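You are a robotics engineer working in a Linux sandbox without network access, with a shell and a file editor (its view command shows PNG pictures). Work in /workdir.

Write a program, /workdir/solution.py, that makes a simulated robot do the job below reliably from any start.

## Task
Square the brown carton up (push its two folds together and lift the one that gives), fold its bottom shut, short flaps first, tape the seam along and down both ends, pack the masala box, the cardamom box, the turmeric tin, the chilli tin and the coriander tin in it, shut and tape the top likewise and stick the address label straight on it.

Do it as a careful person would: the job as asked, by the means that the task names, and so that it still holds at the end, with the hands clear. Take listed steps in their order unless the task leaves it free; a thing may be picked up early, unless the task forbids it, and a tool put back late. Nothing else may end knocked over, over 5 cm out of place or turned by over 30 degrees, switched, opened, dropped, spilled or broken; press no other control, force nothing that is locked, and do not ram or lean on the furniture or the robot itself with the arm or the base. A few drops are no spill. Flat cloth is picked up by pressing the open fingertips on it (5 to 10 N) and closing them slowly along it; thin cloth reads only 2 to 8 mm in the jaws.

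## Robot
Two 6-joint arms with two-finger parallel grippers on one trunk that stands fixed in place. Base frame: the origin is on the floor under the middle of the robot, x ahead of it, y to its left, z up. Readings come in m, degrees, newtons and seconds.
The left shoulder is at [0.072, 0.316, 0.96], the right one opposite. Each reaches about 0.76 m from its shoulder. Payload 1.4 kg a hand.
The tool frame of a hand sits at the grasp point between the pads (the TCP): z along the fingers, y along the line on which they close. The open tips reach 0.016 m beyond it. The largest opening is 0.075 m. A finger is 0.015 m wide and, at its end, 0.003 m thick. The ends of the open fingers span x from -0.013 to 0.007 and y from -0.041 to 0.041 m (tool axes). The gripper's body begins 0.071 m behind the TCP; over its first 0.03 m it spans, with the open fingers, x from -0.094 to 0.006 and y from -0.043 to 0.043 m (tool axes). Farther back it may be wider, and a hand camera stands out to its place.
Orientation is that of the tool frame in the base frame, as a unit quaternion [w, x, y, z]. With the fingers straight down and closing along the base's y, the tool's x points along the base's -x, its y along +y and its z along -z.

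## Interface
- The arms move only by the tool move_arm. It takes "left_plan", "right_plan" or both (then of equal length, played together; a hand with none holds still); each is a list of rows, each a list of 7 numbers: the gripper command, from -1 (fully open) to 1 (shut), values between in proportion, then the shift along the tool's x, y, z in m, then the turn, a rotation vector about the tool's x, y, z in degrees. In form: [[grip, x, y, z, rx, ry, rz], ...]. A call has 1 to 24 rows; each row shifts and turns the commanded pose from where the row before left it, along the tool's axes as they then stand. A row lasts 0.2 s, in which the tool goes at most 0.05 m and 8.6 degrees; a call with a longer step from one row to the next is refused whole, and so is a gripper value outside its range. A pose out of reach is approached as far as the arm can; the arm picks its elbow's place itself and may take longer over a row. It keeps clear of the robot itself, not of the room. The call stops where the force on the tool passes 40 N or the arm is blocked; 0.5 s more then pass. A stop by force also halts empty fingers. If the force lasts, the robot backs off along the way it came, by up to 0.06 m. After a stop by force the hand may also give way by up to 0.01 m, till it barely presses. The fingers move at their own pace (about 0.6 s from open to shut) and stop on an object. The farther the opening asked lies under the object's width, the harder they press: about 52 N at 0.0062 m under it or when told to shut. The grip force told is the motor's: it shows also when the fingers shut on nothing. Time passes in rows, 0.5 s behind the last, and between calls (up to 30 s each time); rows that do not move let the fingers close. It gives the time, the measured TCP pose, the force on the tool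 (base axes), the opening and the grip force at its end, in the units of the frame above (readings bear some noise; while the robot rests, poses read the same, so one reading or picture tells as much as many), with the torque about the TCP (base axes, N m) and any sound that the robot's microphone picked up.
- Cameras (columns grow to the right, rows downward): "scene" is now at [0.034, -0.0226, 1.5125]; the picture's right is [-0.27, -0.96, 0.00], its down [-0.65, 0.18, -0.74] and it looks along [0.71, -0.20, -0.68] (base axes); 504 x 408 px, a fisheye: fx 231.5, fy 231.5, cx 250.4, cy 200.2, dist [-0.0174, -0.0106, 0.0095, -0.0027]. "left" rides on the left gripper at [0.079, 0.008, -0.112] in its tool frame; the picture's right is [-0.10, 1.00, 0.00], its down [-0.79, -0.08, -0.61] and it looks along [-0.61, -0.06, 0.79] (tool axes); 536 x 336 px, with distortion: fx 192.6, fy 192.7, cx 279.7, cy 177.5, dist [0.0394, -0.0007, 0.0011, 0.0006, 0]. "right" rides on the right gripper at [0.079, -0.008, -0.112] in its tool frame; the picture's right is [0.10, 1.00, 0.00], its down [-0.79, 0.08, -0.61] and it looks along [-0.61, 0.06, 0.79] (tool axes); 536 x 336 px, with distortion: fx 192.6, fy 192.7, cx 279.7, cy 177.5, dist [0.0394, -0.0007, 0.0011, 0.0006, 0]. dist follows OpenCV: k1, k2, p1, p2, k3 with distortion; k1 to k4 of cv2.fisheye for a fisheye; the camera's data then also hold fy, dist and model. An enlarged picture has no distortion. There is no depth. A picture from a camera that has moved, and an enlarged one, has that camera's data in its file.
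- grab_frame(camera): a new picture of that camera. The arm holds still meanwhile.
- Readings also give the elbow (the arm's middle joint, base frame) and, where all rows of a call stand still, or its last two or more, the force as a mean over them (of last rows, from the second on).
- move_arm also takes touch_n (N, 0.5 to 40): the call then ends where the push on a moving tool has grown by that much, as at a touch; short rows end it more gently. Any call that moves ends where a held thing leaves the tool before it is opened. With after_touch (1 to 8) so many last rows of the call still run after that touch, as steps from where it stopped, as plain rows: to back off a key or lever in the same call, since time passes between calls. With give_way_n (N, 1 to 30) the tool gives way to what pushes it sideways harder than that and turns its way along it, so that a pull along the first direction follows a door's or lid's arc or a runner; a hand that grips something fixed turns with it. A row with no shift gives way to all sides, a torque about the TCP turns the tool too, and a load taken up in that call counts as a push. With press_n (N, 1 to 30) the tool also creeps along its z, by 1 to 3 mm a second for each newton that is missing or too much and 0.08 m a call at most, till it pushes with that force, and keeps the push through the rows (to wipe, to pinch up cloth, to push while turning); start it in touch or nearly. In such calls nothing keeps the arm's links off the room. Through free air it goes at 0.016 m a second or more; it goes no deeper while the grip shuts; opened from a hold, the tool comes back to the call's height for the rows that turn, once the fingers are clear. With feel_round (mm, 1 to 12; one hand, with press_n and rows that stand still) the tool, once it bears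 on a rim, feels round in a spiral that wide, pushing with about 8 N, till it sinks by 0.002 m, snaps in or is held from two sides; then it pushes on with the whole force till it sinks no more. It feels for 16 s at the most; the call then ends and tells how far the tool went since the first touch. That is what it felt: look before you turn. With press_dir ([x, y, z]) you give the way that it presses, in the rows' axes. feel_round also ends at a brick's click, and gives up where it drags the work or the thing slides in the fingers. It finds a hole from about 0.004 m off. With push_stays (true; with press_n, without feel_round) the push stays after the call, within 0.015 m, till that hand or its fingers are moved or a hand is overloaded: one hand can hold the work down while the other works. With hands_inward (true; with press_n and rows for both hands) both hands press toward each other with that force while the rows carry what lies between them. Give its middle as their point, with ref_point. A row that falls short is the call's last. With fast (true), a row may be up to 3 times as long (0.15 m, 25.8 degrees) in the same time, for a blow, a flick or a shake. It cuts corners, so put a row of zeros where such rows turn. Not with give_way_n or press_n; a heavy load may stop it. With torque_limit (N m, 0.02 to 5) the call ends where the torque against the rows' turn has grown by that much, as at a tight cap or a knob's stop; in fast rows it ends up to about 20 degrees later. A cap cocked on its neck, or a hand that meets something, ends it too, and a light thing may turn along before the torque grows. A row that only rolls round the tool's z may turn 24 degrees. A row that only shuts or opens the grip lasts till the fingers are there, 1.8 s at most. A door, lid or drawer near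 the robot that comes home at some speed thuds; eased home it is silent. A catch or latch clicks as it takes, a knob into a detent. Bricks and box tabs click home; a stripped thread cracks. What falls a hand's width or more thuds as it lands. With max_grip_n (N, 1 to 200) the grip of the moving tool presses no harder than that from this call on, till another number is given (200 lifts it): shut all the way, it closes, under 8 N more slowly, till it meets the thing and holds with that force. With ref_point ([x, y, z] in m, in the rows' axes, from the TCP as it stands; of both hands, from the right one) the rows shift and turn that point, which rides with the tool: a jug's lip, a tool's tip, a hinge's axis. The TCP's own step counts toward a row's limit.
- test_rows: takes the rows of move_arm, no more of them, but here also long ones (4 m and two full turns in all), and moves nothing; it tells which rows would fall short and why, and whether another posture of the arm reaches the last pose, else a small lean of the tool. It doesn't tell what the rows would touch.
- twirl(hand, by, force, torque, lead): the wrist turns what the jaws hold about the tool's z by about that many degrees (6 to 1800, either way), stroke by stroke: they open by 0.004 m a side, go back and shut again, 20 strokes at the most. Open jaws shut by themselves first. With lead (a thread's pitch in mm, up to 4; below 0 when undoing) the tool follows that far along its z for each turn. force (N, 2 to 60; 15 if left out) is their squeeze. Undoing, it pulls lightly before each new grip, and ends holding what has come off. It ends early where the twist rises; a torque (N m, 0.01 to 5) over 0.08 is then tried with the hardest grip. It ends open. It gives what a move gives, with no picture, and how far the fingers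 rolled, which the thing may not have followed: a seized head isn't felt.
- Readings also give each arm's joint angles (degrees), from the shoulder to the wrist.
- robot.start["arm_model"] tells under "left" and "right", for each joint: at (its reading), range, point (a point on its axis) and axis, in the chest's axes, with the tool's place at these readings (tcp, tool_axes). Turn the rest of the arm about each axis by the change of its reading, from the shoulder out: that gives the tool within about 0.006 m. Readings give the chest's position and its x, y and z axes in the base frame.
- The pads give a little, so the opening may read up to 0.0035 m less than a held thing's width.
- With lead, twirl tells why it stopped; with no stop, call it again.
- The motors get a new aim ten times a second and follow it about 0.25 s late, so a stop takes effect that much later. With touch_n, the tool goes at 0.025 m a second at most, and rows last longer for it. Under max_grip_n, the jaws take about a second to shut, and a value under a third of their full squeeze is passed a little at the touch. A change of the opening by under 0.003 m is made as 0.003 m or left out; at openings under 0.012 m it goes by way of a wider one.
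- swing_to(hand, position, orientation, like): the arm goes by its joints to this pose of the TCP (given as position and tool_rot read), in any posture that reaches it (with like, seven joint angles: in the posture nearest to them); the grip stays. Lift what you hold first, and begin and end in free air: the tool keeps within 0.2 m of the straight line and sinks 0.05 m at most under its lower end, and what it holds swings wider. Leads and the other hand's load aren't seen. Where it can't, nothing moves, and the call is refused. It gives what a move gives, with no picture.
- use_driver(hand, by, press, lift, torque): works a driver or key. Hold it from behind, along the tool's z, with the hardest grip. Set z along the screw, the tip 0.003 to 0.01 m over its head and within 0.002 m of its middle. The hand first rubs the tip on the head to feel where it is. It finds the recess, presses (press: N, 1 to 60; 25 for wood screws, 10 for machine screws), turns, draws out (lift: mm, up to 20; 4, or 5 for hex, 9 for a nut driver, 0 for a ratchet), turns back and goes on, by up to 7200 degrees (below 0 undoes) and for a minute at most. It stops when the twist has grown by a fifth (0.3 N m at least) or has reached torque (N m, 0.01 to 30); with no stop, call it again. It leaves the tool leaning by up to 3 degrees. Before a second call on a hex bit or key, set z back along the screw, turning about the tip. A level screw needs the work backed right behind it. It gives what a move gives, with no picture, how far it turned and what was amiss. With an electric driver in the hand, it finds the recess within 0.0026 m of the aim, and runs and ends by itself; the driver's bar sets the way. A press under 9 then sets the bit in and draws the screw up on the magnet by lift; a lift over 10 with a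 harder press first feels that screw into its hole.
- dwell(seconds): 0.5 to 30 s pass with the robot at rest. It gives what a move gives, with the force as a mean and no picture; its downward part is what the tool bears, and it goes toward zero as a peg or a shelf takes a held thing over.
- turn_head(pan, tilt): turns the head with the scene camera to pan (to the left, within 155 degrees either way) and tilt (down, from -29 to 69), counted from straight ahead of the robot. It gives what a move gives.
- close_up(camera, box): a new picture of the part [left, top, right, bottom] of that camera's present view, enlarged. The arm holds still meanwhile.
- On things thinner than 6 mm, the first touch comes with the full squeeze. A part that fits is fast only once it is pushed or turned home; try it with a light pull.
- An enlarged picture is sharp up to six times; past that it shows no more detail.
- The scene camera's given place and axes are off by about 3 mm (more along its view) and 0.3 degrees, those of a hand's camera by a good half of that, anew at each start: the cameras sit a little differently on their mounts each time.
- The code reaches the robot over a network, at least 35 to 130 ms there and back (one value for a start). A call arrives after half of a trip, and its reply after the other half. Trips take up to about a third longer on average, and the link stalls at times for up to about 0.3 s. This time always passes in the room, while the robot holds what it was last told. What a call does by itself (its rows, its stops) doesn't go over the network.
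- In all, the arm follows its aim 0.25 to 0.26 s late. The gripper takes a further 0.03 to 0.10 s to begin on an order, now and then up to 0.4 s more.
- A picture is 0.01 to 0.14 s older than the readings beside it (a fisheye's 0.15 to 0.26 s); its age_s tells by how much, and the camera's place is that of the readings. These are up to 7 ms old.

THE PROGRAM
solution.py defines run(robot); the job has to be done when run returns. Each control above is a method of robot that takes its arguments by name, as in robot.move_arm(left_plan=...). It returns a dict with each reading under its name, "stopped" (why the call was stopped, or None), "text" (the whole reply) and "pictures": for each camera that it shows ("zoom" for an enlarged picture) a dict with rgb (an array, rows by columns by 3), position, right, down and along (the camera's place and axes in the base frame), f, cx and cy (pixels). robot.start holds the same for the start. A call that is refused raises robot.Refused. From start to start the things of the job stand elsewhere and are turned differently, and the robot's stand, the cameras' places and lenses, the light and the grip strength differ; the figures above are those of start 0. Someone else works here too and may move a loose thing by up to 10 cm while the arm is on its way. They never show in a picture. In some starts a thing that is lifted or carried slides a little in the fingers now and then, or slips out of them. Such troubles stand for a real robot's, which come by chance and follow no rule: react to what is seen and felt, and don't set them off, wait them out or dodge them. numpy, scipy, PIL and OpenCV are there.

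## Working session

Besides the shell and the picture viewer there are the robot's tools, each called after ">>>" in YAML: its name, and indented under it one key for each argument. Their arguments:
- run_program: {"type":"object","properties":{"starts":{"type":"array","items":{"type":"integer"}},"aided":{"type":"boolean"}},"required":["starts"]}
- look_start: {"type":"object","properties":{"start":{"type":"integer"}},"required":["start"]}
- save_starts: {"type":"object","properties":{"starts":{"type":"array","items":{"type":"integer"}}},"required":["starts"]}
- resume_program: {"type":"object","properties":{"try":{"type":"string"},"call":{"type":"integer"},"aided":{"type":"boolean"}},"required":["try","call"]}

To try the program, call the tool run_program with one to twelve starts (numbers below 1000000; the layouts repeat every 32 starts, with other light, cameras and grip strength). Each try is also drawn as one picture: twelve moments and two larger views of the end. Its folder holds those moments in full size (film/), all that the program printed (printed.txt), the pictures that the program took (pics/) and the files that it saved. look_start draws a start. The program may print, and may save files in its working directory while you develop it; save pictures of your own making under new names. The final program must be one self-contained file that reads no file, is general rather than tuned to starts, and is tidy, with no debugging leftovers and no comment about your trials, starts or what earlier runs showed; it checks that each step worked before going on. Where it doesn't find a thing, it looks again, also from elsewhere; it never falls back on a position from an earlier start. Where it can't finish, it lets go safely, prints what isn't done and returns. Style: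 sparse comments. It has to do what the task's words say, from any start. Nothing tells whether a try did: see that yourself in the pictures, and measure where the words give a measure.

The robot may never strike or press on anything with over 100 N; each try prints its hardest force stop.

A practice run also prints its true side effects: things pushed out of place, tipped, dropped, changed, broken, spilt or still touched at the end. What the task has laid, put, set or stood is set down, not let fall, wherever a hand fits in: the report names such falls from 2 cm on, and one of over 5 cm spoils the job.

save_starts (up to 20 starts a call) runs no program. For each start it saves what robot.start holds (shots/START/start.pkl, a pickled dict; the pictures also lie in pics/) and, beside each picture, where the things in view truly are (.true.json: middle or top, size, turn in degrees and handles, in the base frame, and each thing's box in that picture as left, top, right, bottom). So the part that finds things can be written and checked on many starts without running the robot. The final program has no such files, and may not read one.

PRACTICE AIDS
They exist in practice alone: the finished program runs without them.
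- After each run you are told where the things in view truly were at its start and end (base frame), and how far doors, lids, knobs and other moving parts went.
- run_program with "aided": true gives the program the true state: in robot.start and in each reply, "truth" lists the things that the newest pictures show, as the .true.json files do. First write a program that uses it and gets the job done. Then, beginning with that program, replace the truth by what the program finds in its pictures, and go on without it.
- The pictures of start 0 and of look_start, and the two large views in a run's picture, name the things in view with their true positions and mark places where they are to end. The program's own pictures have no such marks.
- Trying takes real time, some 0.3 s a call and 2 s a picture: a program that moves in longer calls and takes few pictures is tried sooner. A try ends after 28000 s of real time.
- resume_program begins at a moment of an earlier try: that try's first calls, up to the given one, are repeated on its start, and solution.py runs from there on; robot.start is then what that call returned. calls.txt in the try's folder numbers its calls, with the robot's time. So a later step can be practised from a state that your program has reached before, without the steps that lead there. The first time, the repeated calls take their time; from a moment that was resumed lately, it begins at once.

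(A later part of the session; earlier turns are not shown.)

```bash
cd /workdir/dev; cat mkfinal.sh; cat upto; cat mk.sh; cat main.py; cat e12.py
```

```text
#!/bin/bash
cd /workdir/dev; cat base.py see.py job.py main.py | grep -v '#D$' > ${1:-/workdir/solution.py}; python3 -m py_compile ${1:-/workdir/solution.py}; python3 -m pyflakes ${1:-/workdir/solution.py} 2>/dev/null; wc ${1:-/workdir/solution.py}
#!/bin/bash
# usage: upto STAGE [tags to look at]
cd /workdir/dev; echo "LAST = '$1'; PEEK = '$2'.split()" > /tmp/last.py; ./mk.sh e1.py /tmp/last.py
#!/bin/bash
cd /workdir/dev; cat base.py see.py job.py dbg.py "$@" > /workdir/solution.py; python3 -m py_compile /workdir/solution.py; python3 -m pyflakes /workdir/solution.py 2>/dev/null


def run(robot):
    job = Job(robot)
    steps = [('square the carton up', (job.survey, job.square, job.park_gun, job.stand_tube)),
             ('fold its bottom shut', (job.crease_flaps, job.shut_short, job.shut_bottom)),
             ('tape the bottom', (job.tape_seam,)),
             ('pack the goods', (job.turn_over, job.spread_flaps, job.pack)),
             ('fold the top shut', (job.shut_top,)),
             ('tape the top', (job.tape_seam,)),
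             ('put the tape gun back', (job.return_gun,)),
             ('stick the label on', (job.turn_box, job.stick_label))]
    while steps:
        try:
            for part in steps[0][1]:
                part()
        except Exception as trouble:
            print(f'Stopped: {trouble}. Not done: {", ".join(name for name, _ in steps)}.')
            return job.give_up()
        steps.pop(0)
    print('The carton is packed, taped and labelled.')
ALL = ['survey', 'square', 'park_gun', 'stand_tube', 'crease_flaps', 'shut_short', 'shut_bottom', 'tape_seam', 'turn_over', 'spread_flaps', 'pack', 'shut_top', 'tape_seam2', 'return_gun', 'turn_box', 'stick_label']
class Hack(Job):
    def sight_held(self, name, hang):
        if name in self.drops:
            self.drops.remove(name)
            self.go(self.L, self.L.cp + self.rng.normal(0, 0.012, 3) * (1, 1, 0))
            self.L.let_go(); self.go(self.L, grip=-1)
            raise Upset('HACK drop ' + name)
        return Job.sight_held(self, name, hang)
    def packed(self, name):
        self.count[name] = self.count.get(name, 0) + 1
        ok = Job.packed(self, name)
        if not ok and self.count[name] >= 5 and name in self.inside: print('HACK UPSET gave up on', name); return True
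        return ok
    def push_long(self, arms, angle):
        if self.hack_fold and arms == (self.R,):
            self.hack_fold = False
            raise Upset('HACK fold')
        Job.push_long(self, arms, angle)
    def pinch_label(self, middle, depth):
        ok = Job.pinch_label(self, middle, depth)
        if self.hack_label:
            self.hack_label = False
            R = self.R
            self.go(R, R.cp - 0.01 * Z, grip=opening(0.045)); self.go(R, R.cp - 0.05 * R.R[:, 2], step=0.01); self.go(R, grip=1)
            print('HACK label')
        return ok
def run(robot):
    b = Hack(robot); b.count = {}
    b.rng = np.random.default_rng(int(abs(robot.start['left_position'][0] + robot.start['left_contact_force'][0]) * 1e5))
    b.drops = [str(n) for n in b.rng.choice(list(GOODS), 2, replace=False)]
    b.hack_fold, b.hack_label = b.rng.random(2) < 0.4
    stages(b, ALL, 'stick_label')
```

```bash
cd /workdir/dev; cat base.py
```

```text
from contextlib import suppress
from copy import copy
from functools import lru_cache, partial

import numpy as np
import cv2
from scipy.spatial.transform import Rotation as Rot
from scipy.optimize import least_squares

TABLE = 0.74
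X, Y, Z = np.eye(3)
SWEEP = np.array([1.0, 1.0, 0.8, 0.5, 0.5, 0.3])
STIFFNESS = np.array([350.0, 350.0, 350.0, 10.0, 11.0, 10.0])
AXES = ('right', 'down', 'along')
SAG = np.array([-0.0014, 0.0, -0.0002])
FIXTURES = ('other arm', 'upper arm', 'trunk', 'table', 'wall', 'card', 'unseen')


def vec(*a):
    return np.array(a, float)


def unit(v):
    v = np.asarray(v, float)
    return v / np.linalg.norm(v)


def rot(axis, deg):
    return Rot.from_rotvec(unit(axis) * np.radians(deg)).as_matrix()


def turn_between(Ra, Rb):
    return Rot.from_matrix(Ra.T @ Rb).as_rotvec(degrees=True)


def tool(z, x):
    """Tool frame with the fingers along z and the camera on the side of x."""
    z = unit(z)
    x = unit(np.asarray(x, float) - z * np.dot(x, z))
    return np.column_stack([x, np.cross(z, x), z])


def down(yaw=0.0):
    return rot(Z, yaw) @ tool(-Z, -X)


def wrap(a, period=360.0):
    return (a + period / 2) % period - period / 2


def heading(v):
    return np.degrees(np.arctan2(v[1], v[0]))


def sincos(deg):
    return np.sin(np.radians(deg)), np.cos(np.radians(deg))


def yawed(deg):
    s, c = sincos(deg)
    return np.array([[c, -s, 0], [s, c, 0], [0, 0, 1.0]])


def lifted(p, z):
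    return vec(p[0], p[1], z)


class Chain:
    def __init__(self, model, chest, side, zeros):
        used = [0, 1, 3, 4, 5, 6]
        self.side = side
        self.at = np.radians(np.array(model['at'])[used])
        self.limits = np.radians(np.array(model['range'])[used]) + zeros[:, None]
        self.points = np.array(model['point'])[used] + chest
        self.axes = np.array([unit(a) for a in np.array(model['axis'])[used]])
        self.cross = [np.cross(np.eye(3), a) for a in self.axes]
        self.tcp = np.array(model['tcp']) + chest
        self.R = Rot.from_matrix(np.array(model['tool_axes']).T).as_matrix()
        self.level = [v[0] for v in self.fk(np.radians([[0, 0, 90, 0, 90, 0]]))]
        self.base = lifted(self.level[2][0], 0)

    def fk(self, Q):
        """Tool positions and orientations, and the joints' points and axes, for rows of joint angles."""
        R, t, P, A = np.tile(np.eye(3), (len(Q), 1, 1)), np.zeros((len(Q), 3)), [], []
        for i in range(6):
            P.append(R @ self.points[i] + t)
            A.append(R @ self.axes[i])
            a, K = (Q[:, i] - self.at[i])[:, None, None], self.cross[i]
            R = R @ (np.eye(3) + np.sin(a) * K + (1 - np.cos(a)) * (K @ K))
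            t = P[-1] - R @ self.points[i]
        return R @ self.tcp + t, R @ self.R, np.stack(P, 1), np.stack(A, 1)

    def ik(self, p, R):
        """Joint angles for one or many poses, and their margin in degrees to the limits (below 0: out of reach)."""
        tcp, flat, (_, shoulder, elbow, knuckle, wrist, _), _ = self.level
        wrist, fore, upper = lifted(wrist, knuckle[2]), knuckle - elbow, elbow[2] - shoulder[2]
        M = R @ flat.T
        w = p + M @ (wrist - tcp) - self.base
        swing = np.arctan2(w[..., 1], w[..., 0])
        c, s = np.cos(swing), np.sin(swing)
        aside = M[..., 1, :] * c[..., None] - M[..., 0, :] * s[..., None]
        pitch = np.arctan2(-M[..., 2, 0], M[..., 0, 0] * c + M[..., 1, 0] * s)
        link, long = wrist[0] - knuckle[0], np.hypot(fore[0], fore[2])
        out = np.hypot(w[..., 0], w[..., 1]) - link * np.cos(pitch) - shoulder[0] + self.base[0]
        up = w[..., 2] + link * np.sin(pitch) - shoulder[2]
        bend = np.arccos(np.clip((out ** 2 + up ** 2 - upper ** 2 - long ** 2) / (2 * upper * long), -1, 1))
        q2 = np.arctan2(out, up) - np.arctan2(long * np.sin(bend), upper + long * np.cos(bend))
        q3 = bend + np.arctan2(fore[2], fore[0])
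        q = np.stack([-self.side * swing, q2, q3, pitch - q2 - q3 + np.pi / 2, np.pi / 2 + self.side * np.arcsin(np.clip(aside[..., 0], -1, 1)),
                      self.side * np.arctan2(aside[..., 2], aside[..., 1])], -1)
        margin = np.minimum(q - self.limits[:, 0], self.limits[:, 1] - q).min(-1)
        return q, np.degrees(np.minimum(margin, 0.5 * bend - 0.12))


class Arm:
    """Holds true poses. They differ from those read and ordered, as the zero of each joint is off."""

    def __init__(self, name, start):
        self.name, self.side = name, 1 if name == 'left' else -1
        self.model, self.chest = start['arm_model'][name], np.array(start['chest position'])
        self.zeros = np.zeros(6)
        self.chain = self.nominal = Chain(self.model, self.chest, self.side, self.zeros)
        self.let_go()
        self.read(start)
        self.resync()
        self.grip = 1.0 if self.squeeze > 5 else opening(self.gap)

    def rezero(self, zeros):
        """With the fingers down in front of the shoulder, the place that is read is right."""
        q = self.nominal.ik(self.nominal.base + (0.31, 0, 0.82), down())[0]
        before, after = self.nominal.fk(np.array([q, q + zeros]))[0]
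        self.zeros, self.chain = zeros, Chain(self.model, self.chest + before - after + SAG, self.side, zeros)

    def converted(self, Q, p, R, way):
        """Poses that ride with the hand at these joint angles, from read to true (way 1) or back (way -1)."""
        source, target = (self.nominal, self.chain)[::way]
        (p0, R0, _, _), (p1, R1, _, _) = source.fk(Q), target.fk(Q + way * self.zeros)
        turn = R1 @ R0.transpose(0, 2, 1)
        return p1 + np.einsum('nij,nj->ni', turn, p - p0), turn @ R

    def truly(self, p, R):
        return [v[0] for v in self.converted(self.q[None] - self.zeros, p, R, 1)]

    def ordered(self, way):
        p, R, grips = (np.array(v) for v in zip(*way))
        return list(zip(*self.converted(self.chain.ik(p, R)[0], p, R, -1), grips))

    def read(self, r):
        n = self.name
        w, x, y, z = r[n + '_tool_rot']
        self.q = np.radians(np.array(r[n + '_joint angles'])[[0, 1, 3, 4, 5, 6]]) + self.zeros
        self.p, self.R = self.truly(r[n + '_position'], Rot.from_quat([x, y, z, w]).as_matrix())
        self.force = np.array(r.get(n + '_mean force', r[n + '_contact_force']))
        self.torque = np.array(r[n + '_wrist_torque'])
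        self.gap = r[n + '_finger_gap']
        self.squeeze = r[n + '_gripper_force']

    @property
    def tip(self):
        return self.p + 0.016 * self.R[:, 2]

    def let_go(self):
        self.load, self.put_back = np.zeros((0, 4)), None

    def resync(self):
        self.cp, self.cR = self.sent = self.p, self.R
        self.untrim()

    def untrim(self):
        self.trim, self.twist = np.zeros(3), np.eye(3)

    def balls(self, Q, gap, loaded=True):
        """Centres and radii of balls that cover arm, hand and load, for rows of joint angles."""
        p, R, P, A = self.chain.fk(np.atleast_2d(Q))
        hand = np.vstack([hand_spheres(gap), self.load[:None if loaded else 0]])
        joints = (p + R @ vec(-0.044, 0, -0.185), P[:, 3], P[:, 2], P[:, 1])
        links = [np.linspace(a, b, n, axis=1) for a, b, n in zip(joints, joints[1:], (3, 7, 7))]
        motor = joints[0] + 0.062 * self.side * A[:, 4]
        centres = np.concatenate([p[:, None] + hand[:, :3] @ R.transpose(0, 2, 1), motor[:, None], *links], axis=1)
        return centres, np.r_[hand[:, 3], np.full(18, 0.038)]

    def loaded(self, p, R, *pushes):
        """The command under which the soft arm rests at p, R while it exerts each (force, at point)."""
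        q = self.chain.ik(p, R)[0][None]
        p0, _, P, A = (v[0] for v in self.chain.fk(q))
        tau = sum(np.cross(A, at - P) @ force for force, at in pushes)
        p1, R1, _, _ = self.chain.fk(q + tau / STIFFNESS)
        return p + p1[0] - p0, R1[0]

    def margin(self, p, R):
        return self.chain.ik(p, R)[1]

    def leant(self, p, R, margin=5):
        """R with the fingers leant outward as far as the arm needs to reach p."""
        leans = Rot.from_rotvec(np.arange(0, 60, 1.5)[:, None] * unit(np.cross(p - self.chain.base, Z)), degrees=True).as_matrix() @ R
        return leans[np.argmax(self.margin(p, leans) > margin)]


def opening(gap):
    return float(np.clip(1 - 2 * gap / 0.075, -1, 1))


def subdivided(ways, step, turn):
    """Ways of equal length, filled in so that no row of any of them shifts or turns too far."""
    full = [[way[0]] for way in ways]
    for k in range(1, len(ways[0])):
        legs = [(way[k][0] - way[k - 1][0], turn_between(way[k - 1][1], way[k][1])) for way in ways]
        n = max(1, *(int(np.ceil(max(np.linalg.norm(d) / step, np.linalg.norm(r) / turn) - 1e-6)) for d, r in legs))
        for rows, way, (d, r) in zip(full, ways, legs):
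            (p, R, _), grip = way[k - 1], way[k][2]
            rows += [(p + d * s, R @ Rot.from_rotvec(r * s, degrees=True).as_matrix(), grip) for s in np.arange(1, n + 1) / n]
    return full


def filled(corners, step):
    return np.vstack([np.linspace(a, b, 2 + int(np.abs(b - a).max() / step)) for a, b in zip(corners, corners[1:])])


class Upset(Exception):
    """A step went wrong in a way that another try may mend."""


class Body:
    def __init__(self, robot):
        self.robot = robot
        self.L, self.R = Arm('left', robot.start), Arm('right', robot.start)
        self.last = robot.start
        self.heard = []
        self.blocks = {'table': [(vec(0.7, 0, TABLE - 0.1), np.eye(3), vec(1.0, 2.0, 0.2))],
                       'trunk': [(vec(-0.03, 0, 1.1), np.eye(3), vec(0.1, 0.12, 1.0)), (vec(0.04, 0, 0.875), np.eye(3), vec(0.244, 0.836, 0.04))]}
        self.dice = np.random.default_rng(0)

    def take(self, r):
        if 'left_position' in r:
            self.L.read(r)
            self.R.read(r)
            self.last = r
            self.heard += str(r.get('heard', '')).split(', ')
        return r

    def move(self, paths, step=0.035, turn=7.5, rest=0, strict=True, **options):
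        """Plays waypoints (position, orientation, grip) of one or both arms in step. Tells why it stopped, if it did."""
        wanted, ways = {}, []
        for a, way in paths.items():
            wanted[a] = (a.cp, a.cR, a.grip)
            ways.append([(*a.sent, a.grip)])
            for k in range(max(len(w) for w in paths.values())):
                p, R, g = (old if new is None else new for old, new in zip(wanted[a], (*way[min(k, len(way) - 1)], None, None)))
                wanted[a] = (p, a.leant(p, R, 0), g)
                ways[-1].append((p + a.trim, a.twist @ wanted[a][1], g))
        ways = {a: [way[0]] + [(p, a.leant(p, R, 0), g) for p, R, g in way[1:]] for a, way in zip(paths, subdivided(ways, step, turn))}
        rows = {a: [[float(v) for v in (g, *(R0.T @ (p - p0)), *turn_between(R0, R))] for (p0, R0, _), (p, R, g) in zip(way, way[1:])]
                + [[float(way[-1][2])] + [0.0] * 6] * rest for a, way in zip(paths, subdivided([a.ordered(ways[a]) for a in paths], 0.0495, 8.55))}
        total = len(next(iter(rows.values())))
        size = int(np.ceil(total / np.ceil(total / 24)))
        for i in range(0, total, size):
            r = self.take(self.robot.move_arm(**{a.name + '_plan': rows[a][i:i + size] for a in paths}, **options))
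            why = r['stopped'] or next((k for k in r if 'out of reach' in k), None)
            if why:
                for a in paths:
                    a.resync()
                    a.grip = rows[a][i][0]
                lost = [a for a in (self.L, self.R) if 'left the tool' in why and a.name + ' hand' in why and len(a.load)]
                for a in lost:
                    a.let_go()
                if strict or lost:
                    raise Upset(why)
                return why
        for a in paths:
            a.cp, a.cR, a.grip = np.array(wanted[a][0]), np.array(wanted[a][1]), wanted[a][2]
            a.sent = ways[a][-1][:2]
        return None

    def settle(self, *arms, pose=None, within=0.002):
        """Trims the commands till the soft arms read the wanted poses."""
        for _ in range(3):
            off = {a: pose or (a.cp, a.cR) for a in arms}
            off = {a: (p, R) for a, (p, R) in off.items()
                   if np.linalg.norm(p - a.p) > within or np.linalg.norm(turn_between(a.R, R)) > 1.2}
            if not off:
                return
            for a, (p, R) in off.items():
                a.trim = a.trim + p - a.p
                a.twist = a.twist @ R @ a.R.T
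            self.move({a: [(None,)] for a in off}, rest=1)

    def feel(self, poses, way, start=0.008, most=0.014):
        """Moves the hands in small steps along way till each bears on something. Tells how far beyond its pose that is."""
        self.move({a: [(p - start * way, *more)] for a, (p, *more) in poses.items()}, step=0.014)
        going = list(poses)
        for depth in np.arange(0.005 - start, most + 0.003, 0.005):
            before = {a: a.p for a in going}
            self.move({a: [(poses[a][0] + depth * way,)] for a in going}, rest=1)
            going = [a for a in going if (a.p - before[a]) @ way > 0.0022]
            if not going:
                break
        return {a: (a.p - poses[a][0]) @ way for a in poses}

    def other(self, arm):
        return self.R if arm is self.L else self.L

    def rooms(self, arm, Q, gap):
        """How far the arm stays from each thing and from the robot itself, for rows of joint angles."""
        (c, r), other = arm.balls(Q, gap), self.other(arm)
        return {'other arm': apart(c, r, *other.balls(other.q, other.gap)), 'upper arm': apart(c[:, :-17], r[:-17], c[:, -5:], r[-5:]),
                **{name: np.min([(outside(c, *k) - r)[:, :-2].min(1) for k in blocks], axis=0) for name, blocks in self.blocks.items()}}

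    def room(self, arm, Q, gap, ignore=()):
        return np.min([room for name, room in self.rooms(arm, Q, gap).items() if name not in ignore], axis=0)

    def route(self, arm, goal, gap):
        """Joint corners of a short way to the goal. It gives loose things a wide berth and comes at them head on."""
        ends = np.array([arm.q, goal])
        tight, (tips, hands, _, _) = self.rooms(arm, ends, gap), arm.chain.fk(ends)
        berths = [(name, *((0.026, 0.2) if name in FIXTURES else (0.042, 0.5))) for name in tight]

        def rated(way):
            Q = filled(way, 0.07)
            near, rooms = np.linalg.norm(arm.chain.fk(Q)[0][:, None] - tips, axis=2), self.rooms(arm, Q, gap)
            lack = sum(max((np.minimum(wide, (tight[name] - 0.004 + slope * near).min(1)) - rooms[name]).max(), 0) for name, wide, slope in berths)
            return 400 * lack + np.linalg.norm(np.diff(way, axis=0) * SWEEP, axis=1).sum(), lack, way

        def best_of(vias, *others):
            return min((*others, *(rated(np.array([ends[0], *np.clip(v, low, high), ends[1]])) for v in vias)), key=lambda r: r[0])

        if not rated(ends)[1]:
            return ends
        low, high = (arm.chain.limits + vec(0.12, -0.12)).T
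        best = best_of(ends - np.radians([0, a, e, 0, 0, 0]) for a in (0, 10, 25) for e in (0, 15, 30))
        for k in (1, 0):
            offs = tips[k] + np.array([d * unit(way) for d in (0.05, 0.1) for way in (Z, -hands[k][:, 2], 1.01 * Z - hands[k][:, 2])])
            q, margin = arm.chain.ik(offs, np.array([arm.leant(p, hands[k]) for p in offs]))
            best = best_of(((best[2][1], v) if k else (v, best[2][2]) for v in (ends[k], *q[margin > 0])), best)
        for k in range(260):
            if k >= 20 and best[1] < 0.00003 * k:
                break
            moved = self.dice.choice([[1, 0], [0, 1], [1, 1]])[:, None] * self.dice.normal(0, self.dice.choice([0.05, 0.15, 0.4]), 6)
            best = best_of([best[2][1:3] + moved], best)
        self.lack = best[1], k  #D
        return best[2]

    def paced(self, arm, way, gap, step):
        """Poses along the way, a row apart, and closer together where room is scarce."""
        Q = filled(way, 0.025)
        p, R, _, _ = arm.chain.fk(Q)
        pace = np.clip(0.6 * self.room(arm, Q[1:], gap, ignore=('upper arm',)), min(step, 0.018), step)
        turns = Rot.from_matrix(R[:-1].transpose(0, 2, 1) @ R[1:]).magnitude()
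        rows = np.r_[0, np.cumsum(np.maximum(np.linalg.norm(np.diff(p, axis=0), axis=1), 0.33 * turns) / pace)]
        picked = np.linspace(0, rows[-1], 2 + int(rows[-1]))[1:]
        return list(zip(*arm.chain.fk(np.array([np.interp(picked, rows, q) for q in Q.T]).T)[:2]))

    def travel(self, goals, step=0.045, **options):
        """Takes arms through free air to poses (position, orientation and grip, if that changes)."""
        for a, (p, R, *grip) in goals.items():
            R = a.leant(p, R, 0)
            gap = max(a.gap, 0.0375 * (1 - grip[0])) if grip else a.gap
            goal = a.chain.ik(p, R)[0]
            if self.rooms(a, goal, gap)['trunk'][0] < -0.008:
                raise Upset(f'the {a.name} hand has no room beside the robot')
            for last in (False, True):
                poses = self.paced(a, self.route(a, goal, gap), gap, min(step, 0.033) if len(a.load) else step)
                a.untrim()
                why = self.move({a: [(*w, *grip) for w in (*poses[:-1], (p, R))]}, 0.048, 8.45, strict=last, **options)
                if not why:
                    break
                if 'out of reach' not in why:
                    raise Upset(why)

    def go(self, arm, p=None, R=None, grip=None, **options):
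        return self.move({arm: [(p, R, grip)]}, **options)

    def play(self, *way, **options):
        return self.move({a: [poses[a] for poses in way] for a in way[0]}, **options)


class View:
    def __init__(self, pic):
        self.rgb = np.asarray(pic['rgb'])
        self.o = np.array(pic['position'], float)
        self.R = Rot.from_matrix(np.column_stack([pic[k] for k in AXES])).as_matrix()
        self.K = np.array([[pic['f'], 0, pic['cx']], [0, pic.get('fy', pic['f']), pic['cy']], [0, 0, 1.0]])
        self.fisheye = pic.get('model') == 'fisheye'
        self.dist = np.array(pic.get('dist', np.zeros(5)), float)

    def project(self, points):
        c = (np.asarray(points, float) - self.o) @ self.R
        flat = c.reshape(-1, 3)
        k = self.dist
        if self.fisheye:
            r = np.hypot(flat[:, 0], flat[:, 1]) + 1e-12
            t = np.arctan2(r, flat[:, 2])
            s = t * (1 + k[0] * t ** 2 + k[1] * t ** 4 + k[2] * t ** 6 + k[3] * t ** 8) / r
            u, v = flat[:, 0] * s, flat[:, 1] * s
        else:
            x, y = (flat[:, :2] / np.maximum(flat[:, 2:], 1e-3)).T
            r2 = np.minimum(x * x + y * y, 9.0)
            s = 1 + k[0] * r2 + k[1] * r2 ** 2
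            u = x * s + 2 * k[2] * x * y + k[3] * (r2 + 2 * x * x)
            v = y * s + k[2] * (r2 + 2 * y * y) + 2 * k[3] * x * y
        uv = np.stack([u * self.K[0, 0] + self.K[0, 2], v * self.K[1, 1] + self.K[1, 2]], -1)
        return uv.reshape(c.shape[:-1] + (2,))

    def rays(self, uv):
        uv = np.asarray(uv, float)
        undo = cv2.fisheye.undistortPoints if self.fisheye else cv2.undistortPoints
        n = undo(uv.reshape(-1, 1, 2), self.K, self.dist).reshape(-1, 2)
        return (np.c_[n, np.ones(len(n))] @ self.R.T).reshape(uv.shape[:-1] + (3,))

    def on_plane(self, uv, z):
        d = self.rays(uv)
        return self.o + d * (z - self.o[2]) / d[..., 2:]


@lru_cache(64)
def hand_spheres(gap):
    """Rows of x, y, z, radius in the tool frame."""
    s = []
    for z, thick in ((0.013, 0.003), (0.004, 0.006), (-0.008, 0.009), (-0.022, 0.013), (-0.038, 0.019), (-0.055, 0.026)):
        r, back = thick / 2, -0.005 - 1.26 * (0.015 - z)
        for x in np.linspace(0.006 - r, back + r, 2 + int(-back / 0.015)):
            s += [(x, side * (gap / 2 + r), z, r) for side in (-1, 1)]
    s += [(x, y, -0.083, 0.012) for x in np.linspace(-0.085, -0.006, 6) for y in np.linspace(-0.035, 0.035, 5)]
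    s += [(-0.044, 0, z, 0.032) for z in (-0.115, -0.14, -0.165)]
    s += [(0.08, 0, -0.125, 0.019), (0.055, 0, -0.13, 0.013), (0.03, 0, -0.13, 0.013), (0.005, 0, -0.13, 0.013)]
    return np.array(s)


def apart(centres, radii, others, sizes):
    """The least gap between two sets of balls, for each row."""
    d = (centres ** 2).sum(2)[:, :, None] + (others ** 2).sum(2)[:, None] - 2 * centres @ others.transpose(0, 2, 1)
    return (np.sqrt(np.maximum(d, 0)) - radii[:, None] - sizes).min((1, 2))


def outside(points, middle, axes, size):
    """Signed distance of points from a block."""
    d = np.abs((points - middle) @ axes) - np.asarray(size) / 2
    return np.linalg.norm(np.maximum(d, 0), axis=-1) + np.minimum(d.max(-1), 0)
```

```bash
cd /workdir/dev; grep -n "^class \|    def " job.py | awk -F'[:(]' '{printf "%s:%s ", $1, $2}' | sed 's/    def //g'; echo; /workdir/lg2 153 250 '== spread_flaps' 80
```

```text
3:class Failed 11:class Box 14:__init__ 19:at 22:local 25:walls 29:block 54:class Bench 57:__init__ 62:rooms 70:missed 74:rest 80:get_clear 89:set_down_here 97:back_off 115:persist 128:attempt 137:until 145:without_arms 151:look 159:glance 167:peer 174:on_table 178:note_card 182:card_in 186:survey 209:calibrate 227:search 238:note 241:see_goods 244:    find 259:note_gun 263:see_gun 264:    find 273:see_feeder 279:see_flat 289:class Handler 292:best_pose 304:grasp 318:any_grasp 321:pick 334:seize 345:put 353:lay 360:set_aside 383:clear 400:class Squarer 403:flat_goal 412:flat_zones 418:slide_flat 429:        tip 432:        press 445:see_tube 452:backstop 458:lift_fold 464:    push 468:    arc 489:overbend 494:    hook 516:square 569:class Gunner 572:gun_room 579:parking 591:take_gun 606:take_fallen_gun 621:lift_gun 634:in_hand 637:hold_gun 640:gun_slid 650:on_gun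 653:lay_gun 665:leave_gun 674:let_tip 682:ease 689:can_hold 700:set_gun_tilted 713:overturn_gun 724:draw_gun 729:    press 742:right_gun 749:flip_gun 753:    lay 772:move_gun 787:free_place 792:gun_at 802:bring_gun 806:park_gun 823:class Folder 826:see_box 836:restore 844:on_box 847:box_at 850:note_box 855:stands 857:    find 872:take_flap 884:stand_up 886:    room 897:set_down 909:raise_tube 916:stand_tube 926:fetch_box 928:    flaps 933:    lean 947:shear_back 953:    holds 973:true_tube 983:crease 988:    hold 1012:creased 1021:crease_flaps 1027:flap_pose 1046:bar_pose 1051:reach_flaps 1060:sweep 1064:rise 1067:fold_short 1076:press_home 1085:press_long 1097:nip 1101:    straddle 1123:push_long 1129:fold_long 1133:tuck_short 1145:shut_short 1154:shut_bottom 1162:into_reach 1165:shut_top 1171:raise_long 1180:fold_far_over 1195:fold_long_over 1211:pinch_way 1218:steer_box 1226:    out 1229:    tip 1234:    pinch 1246:place_box 1256:make_room 1262:clamp 1270:roll_over 1277:    rolled 1298:note_upended 1301:stand_upright 1307:posture 1321:turn_over 1331:bend_out 1340:spread_long 1347:spread_far 1357:spread_near 1370:see_open 1374:is_spread 1378:spread_flaps 1389:class Taper 1392:gun_pose 1398:roll 1405:hover 1409:sight_roller 1430:check_grip 1434:pin 1447:unpin 1450:is_shut 1456:hold_shut 1469:start_tape 1488:land_roller 1500:press_on 1506:end_tape 1529:card_room 1532:has_room_to_tape 1536:place_to_tape 1540:lay_tape 1560:taped 1568:tape_seam 1576:class Packer 1577:free_slot 1591:sight_held 1599:take_from_table 1610:take_from_carton 1630:pack_one 1651:packed 1662:pack 1681:class Job 1682:return_gun 1685:turn_box 1688:label_end 1691:pinch_worth 1699:pinch_label 1716:peel_label 1729:take_label 1739:label_hold 1742:aim_label 1762:dab 1767:press_label 1775:lay_label 1790:labelled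 1797:smooth_label 1802:stick_label 1808:give_up 
== spread_flaps @382 t=838 cpu=69
 inside masala box -3,1,2 0 3
seen box 432,16 150,0,-38,-34,-46,-38 err 1,-3 1.1 90
 inside cardamom box -4,0,-1 0 0
seen box 434,18 150,0,-38,-34,-47,-38 err 3,-5 1.1 90
 inside turmeric tin 3,2,2 -11 0
seen box 434,4 146,0,-38,-36,-44,-39 err 2,-4 0.7 90
 [t=968.4] heard: thud
UPSET pack_one HACK drop chilli tin
seen box 434,5 146,0,-38,-37,-44,-39 err 2,-3 0.7 90
SLIPPED IN chilli tin 13,39 [146. 0.]
 inside chilli tin 11,40,0 -15 5
AGAIN the chilli tin is not in its place in the carton
retake 0 16,36,-71 0,0,-1000 -697,717,0 -11
 [t=991.3] STOP stopped in row 3 (left hand): the force on the tool changed by as much as was asked
UPSET pack_one stopped in row 3 (left hand): the force on the tool changed by as much as was asked; the commanded pose now lies on the row's line, as far along as the too
FAILED pack the carton is not to be seen
 T: bc -36,518,941/149/87 btf=-40 ltf=-34 rtf=-38
```

```bash
cd /workdir/dev; sed -n 1,400p job.py
```

```text
class Failed(Exception):
    pass


BENCH = (0.435, 0.015, 151.5)
GOODS_LOOKS = (((0.42, 0.33), 100), ((0.35, 0.5), 65), ((0.6, 0.3), 65), ((0.45, 0.05), 80), ((0.55, 0.18), None), ((0.62, 0.1), None))


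class Box:
    """The standing carton: t runs along the seam to the robot's left, n across it away from the robot."""

    def __init__(self, x, y, yaw, rim):
        self.c, self.yaw = vec(x, y, rim), yaw
        self.t = yawed(yaw) @ X
        self.n = np.cross(self.t, Z)

    def at(self, s=0.0, w=0.0, h=0.0):
        return self.c + s * self.t + w * self.n + h * Z

    def local(self, p):
        return (p - self.c) @ np.column_stack([self.t, self.n, Z])

    def walls(self):
        return [(self.at(s * (LENGTH - 0.002), w * (WIDTH - 0.002), -HEIGHT / 2), yawed(self.yaw), vec(LENGTH, WIDTH, HEIGHT))
                for s, w in ((1, 0), (-1, 0), (0, 1), (0, -1))]

    def block(self, above, around=0.0):
        high = self.c[2] + above - TABLE
        return [(self.at(h=above - high / 2), yawed(self.yaw), vec(LENGTH + around, WIDTH + around, high))]


def slab(pose, size, shift=(0, 0, 0)):
    """The block of a thing that stands on the table."""
    return vec(*pose[:2], TABLE + size[2] / 2) + yawed(pose[2]) @ shift, yawed(pose[2]), np.array(size)


def goods_blocks(name, pose):
    size = GOODS[name][0]
    return [slab(pose, size)] if size is PACKET else [slab((*pose[:2], a), size * (0.92, 0.4, 1)) for a in (0, 45, 90, 135)]


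GUN_BLOCKS = np.array([[(0.037, 0.0085, 0.029), (0.112, 0.112, 0.058)], [(0.115, -0.038, 0.029), (0.08, 0.05, 0.058)],
                       [(-0.084, -0.0178, 0.029), (0.14, 0.026, 0.026)]])


def fingertip(arm, tip, R, push=None):
    """Waypoint that puts the shut fingers' tip there, pushing with that force."""
    p = tip - 0.016 * R[:, 2]
    return (*((p, R) if push is None else arm.loaded(p, R, (push, tip))), 1)


class Bench(Body):
    """Knows where things are on the table."""

    def __init__(self, robot):
        super().__init__(robot)
        self.goods, self.blues, self.gun_views, self.misses = {}, {}, [], []
        self.gun = self.label = self.flat = self.box = None

    def rooms(self, arm, Q, gap):
        """What is carried is kept over the table."""
        rooms = super().rooms(arm, Q, gap)
        if arm.put_back:
            p, R, _, _ = arm.chain.fk(np.atleast_2d(Q))
            rooms['brink'] = (p + R @ np.median(arm.load[:, :3], axis=0))[:, 0] - self.edge
        return rooms

    def missed(self, p, R):
        """How often a grasp has just failed at about each of these poses."""
        return sum(((np.linalg.norm(p - at, axis=1) < 0.02) & ((R * Q).sum((1, 2)) > 2.85) for at, Q in self.misses), np.zeros(len(p)))

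    def rest(self, *arms):
        for a in arms or (self.L, self.R):
            p = vec(0.0, 0.54, 0.96) if a is self.L else vec(0.0, -0.5, 1.0) if len(a.load) else vec(0.0, -0.44, 0.96)
            if np.linalg.norm(a.p - p) > 0.04:
                self.travel({a: (p, down(105 * a.side))})

    def get_clear(self, a):
        a.resync()
        ways = (Z,) if len(a.load) else (Z - a.R[:, 2], Z)
        places = np.array([a.p] + [a.p + d * way for d in (0.04, 0.08, 0.12) for way in ways])
        leant = np.array([a.leant(p, a.R) for p in places])
        k = np.argmax(np.minimum(self.room(a, a.chain.ik(places, leant)[0], a.gap), 0.02))
        if k:
            self.go(a, places[k], leant[k], step=0.02, strict=False)

    def set_down_here(self, a):
        a.resync()
        with suppress(Upset):
            self.go(a, lifted(a.p, TABLE + 0.02), step=0.005, touch_n=12)
        a.let_go()
        self.go(a, grip=opening(a.gap + 0.025))
        self.get_clear(a)

    def back_off(self):
        """Takes the hands clear; what they carry goes back where it came from."""
        arms = sorted((self.L, self.R), key=lambda a: len(a.load))
        for a in arms:
            a.resync()
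        self.move({a: [(None, None, a.grip if len(a.load) else min(a.grip, opening(a.gap + 0.025)))] for a in arms}, strict=False)
        for a in arms:
            for _ in range(3):
                with suppress(Upset):
                    self.get_clear(a)
                    if a.put_back:
                        a.put_back()
                    if not len(a.load):
                        self.rest(a)
                    break
            if a.put_back:
                self.set_down_here(a)

    def persist(self, step, *args, review=lambda: False):
        """Repeats a step that is upset, unless the review then finds it done."""
        for left in (3, 2, 1, 0):
            try:
                return step(*args)
            except Upset as trouble:
                print('UPSET', step.__name__, args[:1], trouble)  #D
                self.back_off()
                if review():
                    return None
                if not left:
                    raise Failed(str(trouble))

    def attempt(self, step, *args):
        """Runs a step whose outcome is then looked at."""
        try:
            step(*args)
            self.rest()
        except Upset as trouble:
            print('UPSET', getattr(step, 'func', step).__name__, trouble)  #D
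            self.back_off()

    def until(self, done, failure, step, *args, tries=5):
        for _ in range(tries):
            self.attempt(step, *args)
            if done():
                return
            print('AGAIN', failure)  #D
        raise Failed(failure)

    def without_arms(self, pic, spare=0.008):
        for a in (self.L, self.R):
            centres, radii = a.balls(a.q, a.gap, loaded=False)
            pic.cover(centres[0], radii + spare)
        return pic

    def look(self, at, half=80):
        """An enlarged picture from the head."""
        u = np.clip(self.whole.project(at), half, np.array(self.whole.rgb.shape[1::-1]) - half)
        reply = self.robot.close_up(camera='scene', box=[float(v) for v in (*(u - half), *(u + half))])
        pic = self.without_arms(Picture(reply['pictures']['zoom'], self.whole.blue, self.mount))
        shot(self, pic, reply)  #D
        return pic

    def glance(self, arm, blue=None):
        reply = self.robot.grab_frame(camera=arm.name)
        frame = reply['pictures'][arm.name]
        place, axes = arm.truly(frame['position'], np.column_stack([frame[k] for k in AXES]))
        pic = Picture({**frame, 'position': place, **dict(zip(AXES, axes.T))}, blue, like=self.blues.get(arm.name))
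        shot(self, pic, reply)  #D
        return pic

    def peer(self, at):
        """A picture from the left hand, for what the carton hides from the head."""
        p = vec(at[0] - 0.17, at[1] + 0.12, 0.98)
        self.persist(self.travel, {self.L: (p, self.L.leant(p, down(-35)), -1)})
        self.go(self.L, rest=2)
        return self.without_arms(self.glance(self.L), 0.002)

    def on_table(self, p):
        x, low, high = self.card
        return self.edge - 0.02 < p[0] < (x - 0.01 if low - 0.02 < p[1] < high + 0.02 else 0.85) and self.ends[0] < p[1] < self.ends[1]

    def note_card(self, x, low, high):
        self.card = x, low, high
        self.blocks['card'] = [(vec(x - 0.006, (low + high) / 2, TABLE) + rot(Y, 26) @ (0.06, 0, 0.15), rot(Y, 26), vec(0.12, high - low, 0.3))]

    def card_in(self, pic):
        middle, axes, size = self.blocks['card'][0]
        return pic.mask([middle + CORNERS * (size + 0.01) @ axes.T])

    def survey(self):
        self.blocks['unseen'] = [slab((0.6, 0, 0), (0.8, 1.5, 0.09)), slab((0.8, 0, 0), (0.3, 0.6, 0.3)), slab((0.3, -0.72, 0), (1.5, 0.2, 1))]
        self.take(self.robot.turn_head(pan=0, tilt=58))
        self.persist(self.rest)
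        frame = self.robot.grab_frame(camera='scene')['pictures']['scene']
        self.mount = find_mount(self.without_arms(Picture(frame)))
        self.whole = Picture(frame, mount=self.mount)
        shot(self, self.whole)  #D
        self.edge, *self.ends, (x, low, high) = find_table(self.whole)
        del self.blocks['unseen']
        self.note_card(x, low, high)
        upright = self.whole.mask([CORNERS * (0.08, high - low, 0.3) + (x + 0.05, (low + high) / 2, TABLE + 0.15)])
        self.drawings = cv2.dilate(upright & (self.whole.card() > 0.1), np.ones((3, 3), np.uint8))
        self.blocks['wall'] = [slab((0.3, self.ends[0] - 0.12, 0), (1.5, 0.2, 1))]
        print('table', round(self.edge, 3), np.round(self.ends, 3), np.round(self.card, 3), (1000 * self.mount).round(1))  #D
        self.see_goods(*GOODS)
        self.see_gun()
        self.see_feeder()
        self.see_flat()
        self.gun_home = self.gun
        for arm in (self.L, self.R):
            self.persist(self.calibrate, arm, [0.0, 0.06, -0.04, 0.1])

    def calibrate(self, arm, nearer):
        """Looks at the flat carton through the hand's camera to learn where the hand truly is."""
        flat, views = self.flat, []
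        out = lifted(flat, 0) - arm.chain.base
        p = arm.chain.base + unit(out) * (min(0.37, np.linalg.norm(out) - 0.04) - nearer.pop(0)) + 0.98 * Z
        for roll in (85, 0, -85):
            self.travel({arm: (p, arm.leant(p, tool(lifted(flat, TABLE) - p, -out) @ yawed(-roll * arm.side) @ rot(Y, 12)))}, rest=2)
            views.append((arm.q, self.glance(arm)))
        self.rest(arm)
        self.see_flat()
        zeros = find_zeros(copy(arm), views, flat)
        if zeros is None or np.abs((self.flat - flat) * (1, 1, 0.003)).max() > 0.004:
            raise Upset(f'the {arm.name} camera does not make out the flat carton')
        self.blues[arm.name] = views[1][1].blue
        arm.rezero(zeros)
        arm.read(self.last)
        arm.cp, arm.cR = arm.sent = arm.truly(*arm.sent)

    def search(self, what, places, find):
        """Looks at one place after the other till find makes something of the picture."""
        for at, half in places:
            self.picture = self.look(vec(*at, TABLE + 0.03), half) if half else self.peer(at)
            if (found := find(self.picture)) is not None:
                return found
            for a in (self.L, self.R):
                if not len(a.load) and self.room(a, a.q, a.gap)[0] > 0.01:
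                    self.persist(self.rest, a)
        raise Failed(f'{what} is not to be seen')

    def note(self, name, pose):
        self.goods[name], self.blocks[name] = pose, goods_blocks(name, pose)

    def see_goods(self, *names):
        missing = list(names)

        def find(pic, overturned=False):
            pic.table = np.maximum(pic.table, self.card_in(pic) & (pic.sat < 0.3))
            for name in list(missing):
                if (pose := find_goods(pic, name, lambda p: self.on_table(p) and p[1] > -0.12, overturned)) is not None:
                    err(self, name, pose)  #D
                    self.note(name, pose)
                    if pose[3]: print('POSTURE', name, pose[2:].round())  #D
                    missing.remove(name)
            return None if missing else True

        try:
            self.search('one of the goods', GOODS_LOOKS, find)
        except Failed:
            self.search('one of the goods', GOODS_LOOKS[:4], partial(find, overturned=True))

    def note_gun(self, pose):
        p, G = gun_frame(pose)
        self.gun, self.blocks['gun'] = pose, [(p + G @ middle, G, size) for middle, size in GUN_BLOCKS]

    def see_gun(self):
        def find(pic):
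            pose = find_fallen_gun([pic, *self.gun_views])
            return find_gun(pic, self.on_table) if pose is None or gun_frame(pose)[1][2, 2] > 0.95 and pose[5] < 0.05 else pose

        self.note_gun(self.search('the tape gun', (((0.45, -0.27), 85), ((0.45, -0.1), 125)), find))
        p, G = gun_frame(self.gun)
        self.note_card(self.card[0] - 1.1 * min(outside(p + GUN_HULL @ G.T, *self.blocks['card'][0]).min(), 0), *self.card[1:])
        gunseen(self)  #D

    def see_feeder(self):
        self.label = self.search('the label', (((0.42, -0.42), 80), ((0.45, -0.35), 115)),
                                 lambda pic: find_label(pic, lambda p: self.on_table(p) and p[1] < -0.1))
        self.blocks['feeder'] = [slab(self.label, (0.12, 0.118, 0.075), (0.026, 0, 0)), slab(self.label, (0.114, 0.076, 0.075))]
        err(self, 'address label', self.label)  #D

    def see_flat(self):
        self.flat = self.search('the flat carton', (((0.42, 0.04), 85), ((0.45, 0.04), 115)), lambda pic: find_flat(pic, self.on_table))
        self.tube = vec(*self.flat, 2)
        self.blocks['carton'] = [slab(self.flat, (0.253, 0.37, 0.012))]
        err(self, 'flat', self.flat)  #D


GRASP_Z = TABLE + 0.028


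class Handler(Bench):
    """Picks up and sets down the packets and tins with the left hand."""

    def best_pose(self, p, R, cost, gap, ignore, clear=0.012):
        """Index of the cheapest of these left-hand poses that is in reach, also from above, and has room."""
        L = self.L
        (q, margin), (above, margin_above) = L.chain.ik(p, R), L.chain.ik(p + 0.055 * Z, R)
        ok = np.flatnonzero(np.minimum(margin, margin_above) > 4)
        cost = cost + np.abs(q[:, 5]) * 0.6 + 3 * self.missed(p, R)
        ok = ok[np.argsort(cost[ok])][:400]
        if len(ok):
            room, by_carton = (np.min([self.room(L, k[ok], gap, ignore=('table', soft, *ignore)) for k in (q, above)], axis=0) for soft in ('carton', ''))
            if room.max() > 0:
                return ok[np.argmin(cost[ok] + 300 * (np.maximum(clear - room, 0) - np.minimum(by_carton, 0)) + 50 * (room < 0))]

    def grasp(self, name, pitches, rolls=(0,), gap=0.075):
        """Orientation in which to take it, and its turn against the hand; None if there is none."""
        pose = self.goods[name]
        p = vec(*pose[:2], GRASP_Z)
        if GOODS[name][0] is TIN and pose[3] != LYING:
            yaws = [(heading(p - self.L.chain.base) + a, 0) for a in range(-90, 91, 15)]
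        else:
            yaws = [(pose[2] + k + a, abs(a) / 7) for k in range(0, 360, 90 if pose[3] == LYING else 180) for a in (0, -11, 11, -22, 22)]
        ways = [(yawed(y) @ rot(Y, -a) @ rot(X, r) @ down(), c + abs(a - pitches[0]) / 10 + (a < 0) + abs(r) / 4, a)
                for y, c in yaws for a in pitches for r in rolls]
        R, cost, pitch = (np.array(v) for v in zip(*ways))
        k = self.best_pose(np.tile(p, (len(R), 1)), R, cost, gap, (name,))
        return None if k is None else (R[k], pitch[k])

    def any_grasp(self, name):
        return self.grasp(name, sorted(range(-32, 60, 8), key=abs), (0, -12, 12, -20, 20))

    def pick(self, name, way):
        L, pose = self.L, self.goods[name]
        aim, (R, pitch) = vec(*pose[:2], GRASP_Z), way
        self.misses.append((aim, R))
        self.travel({L: (aim + 0.055 * Z, R, -1)})
        self.settle(L, within=0.004)
        off, turned = find_goods_near(self.glance(L), name, pose) or (Z * (pose[3] != LYING), 0)
        across = unit(R[:, 1] * (1, 1, 0))
        print('hover', name, pitch, round(1000 * off @ across), round(1000 * np.linalg.norm(off)), round(turned))  #D
        if abs(off @ across) > 0.02 or np.linalg.norm(off) > 0.03 or abs(turned) > 15 + abs(pitch) / 3:
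            raise Upset(f'the {name} has been moved')
        self.seize(name, aim + across * (off @ across), R)

    def seize(self, name, aim, R):
        L, pose = self.L, self.goods[name]
        self.go(L, aim, step=0.014, touch_n=24)
        self.go(L, grip=1, max_grip_n=25)
        st(self, 'grip', L)  #D
        if not 0.03 < L.gap < 0.068:
            raise Upset(f'the {name} was missed')
        del self.blocks[name], self.misses[:]
        L.load, L.put_back = np.array([[x, 0, 0.004, 0.026] for x in (-0.02, 0.02)]), lambda: self.lay(name, pose, aim, R)
        self.go(L, aim + 0.045 * Z, step=0.025)

    def put(self, p, gap=0.075, **options):
        L = self.L
        self.go(L, p + 0.008 * Z, step=0.014, **options)
        self.go(L, p - np.clip(L.p[2] - L.cp[2], -0.004, 0.008) * Z, step=0.008)
        st(self, 'put', L)  #D
        L.let_go()
        self.go(L, grip=opening(gap))

    def lay(self, name, pose, p, R):
        self.travel({self.L: (p + 0.045 * Z, R)})
        self.settle(self.L, within=0.004)
        self.put(p - 0.001 * Z, touch_n=24)
        self.note(name, pose)
        self.go(self.L, p + 0.06 * Z)

    def set_aside(self, name, zones):
        """Moves it to a free place near the left arm that lies in none of the zones."""
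        L = self.L
        old = self.goods[name]
        way = self.any_grasp(name)
        if way is None:
            raise Failed(f'the {name} is out of reach')
        spots = np.array([(x, y, GRASP_Z) for x in np.arange(self.edge + 0.045, 0.6, 0.015) for y in np.arange(0.3, self.ends[1] - 0.05, 0.015)])
        size = 0.03 if GOODS[name][0] is TIN else 0.045
        spots = spots[np.min([outside(spots, *k) for k in zones], axis=0) > size + 0.012]
        spare = np.min([np.full(len(spots), 1.0)] + [outside(spots, *k) for n in self.goods if n != name for k in self.blocks[n]], axis=0) - size
        reach = np.linalg.norm((spots - L.chain.base)[:, :2], axis=1)
        cost = 100 * np.maximum(0.04 - spare, 0) + 40 * np.maximum(reach - (0.44 if size < 0.04 else 0.5), 0) + 1e3 * (spare < 0.008)
        cost += 3 * np.linalg.norm(spots[:, :2] - old[:2], axis=1) + 40 * np.maximum(0.27 - reach, 0)
        ahead = heading(np.cross(way[0][:, 1], Z))
        ways = [(spots[k], yawed((y := heading(spots[k] - L.chain.base) + a) - ahead) @ way[0], cost[k] + 3 * (abs(a) > 40), y)
                for k in np.argsort(cost)[:70] for a in (0, -20, 20, -40, 40, -80, 80)]
        p, R, cost, yaw = (np.array(v) for v in zip(*ways))
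        if (k := self.best_pose(p, R, cost, 0.075, (name,))) is None:
            raise Failed(f'there is no free place for the {name}')
        self.pick(name, way)
        self.lay(name, vec(*p[k, :2], yaw[k] * (size > 0.04), UPRIGHT), p[k], R[k])

    def clear(self, zones):
        for _ in range(12):
            inside = [n for n, pose in self.goods.items() if min(outside(goods_shape(n, pose)[0], *k).min() for k in zones) < -0.004]
            if not inside:
                return
            try:
                self.set_aside(min(inside, key=lambda n: (self.any_grasp(n) is None, -self.goods[n][1])), zones)
            except Upset as trouble:
                print('UPSET', trouble)  #D
                self.back_off()
                self.see_goods(*self.goods)
        raise Failed('the goods could not be moved out of the way')


BENCH_ZONES = [slab((0.41, 0.035, 0), (0.42, 0.47, 0.2)), slab((0.7, 0, 0), (0.3, 0.38, 0.2))]


class Squarer(Handler):
```

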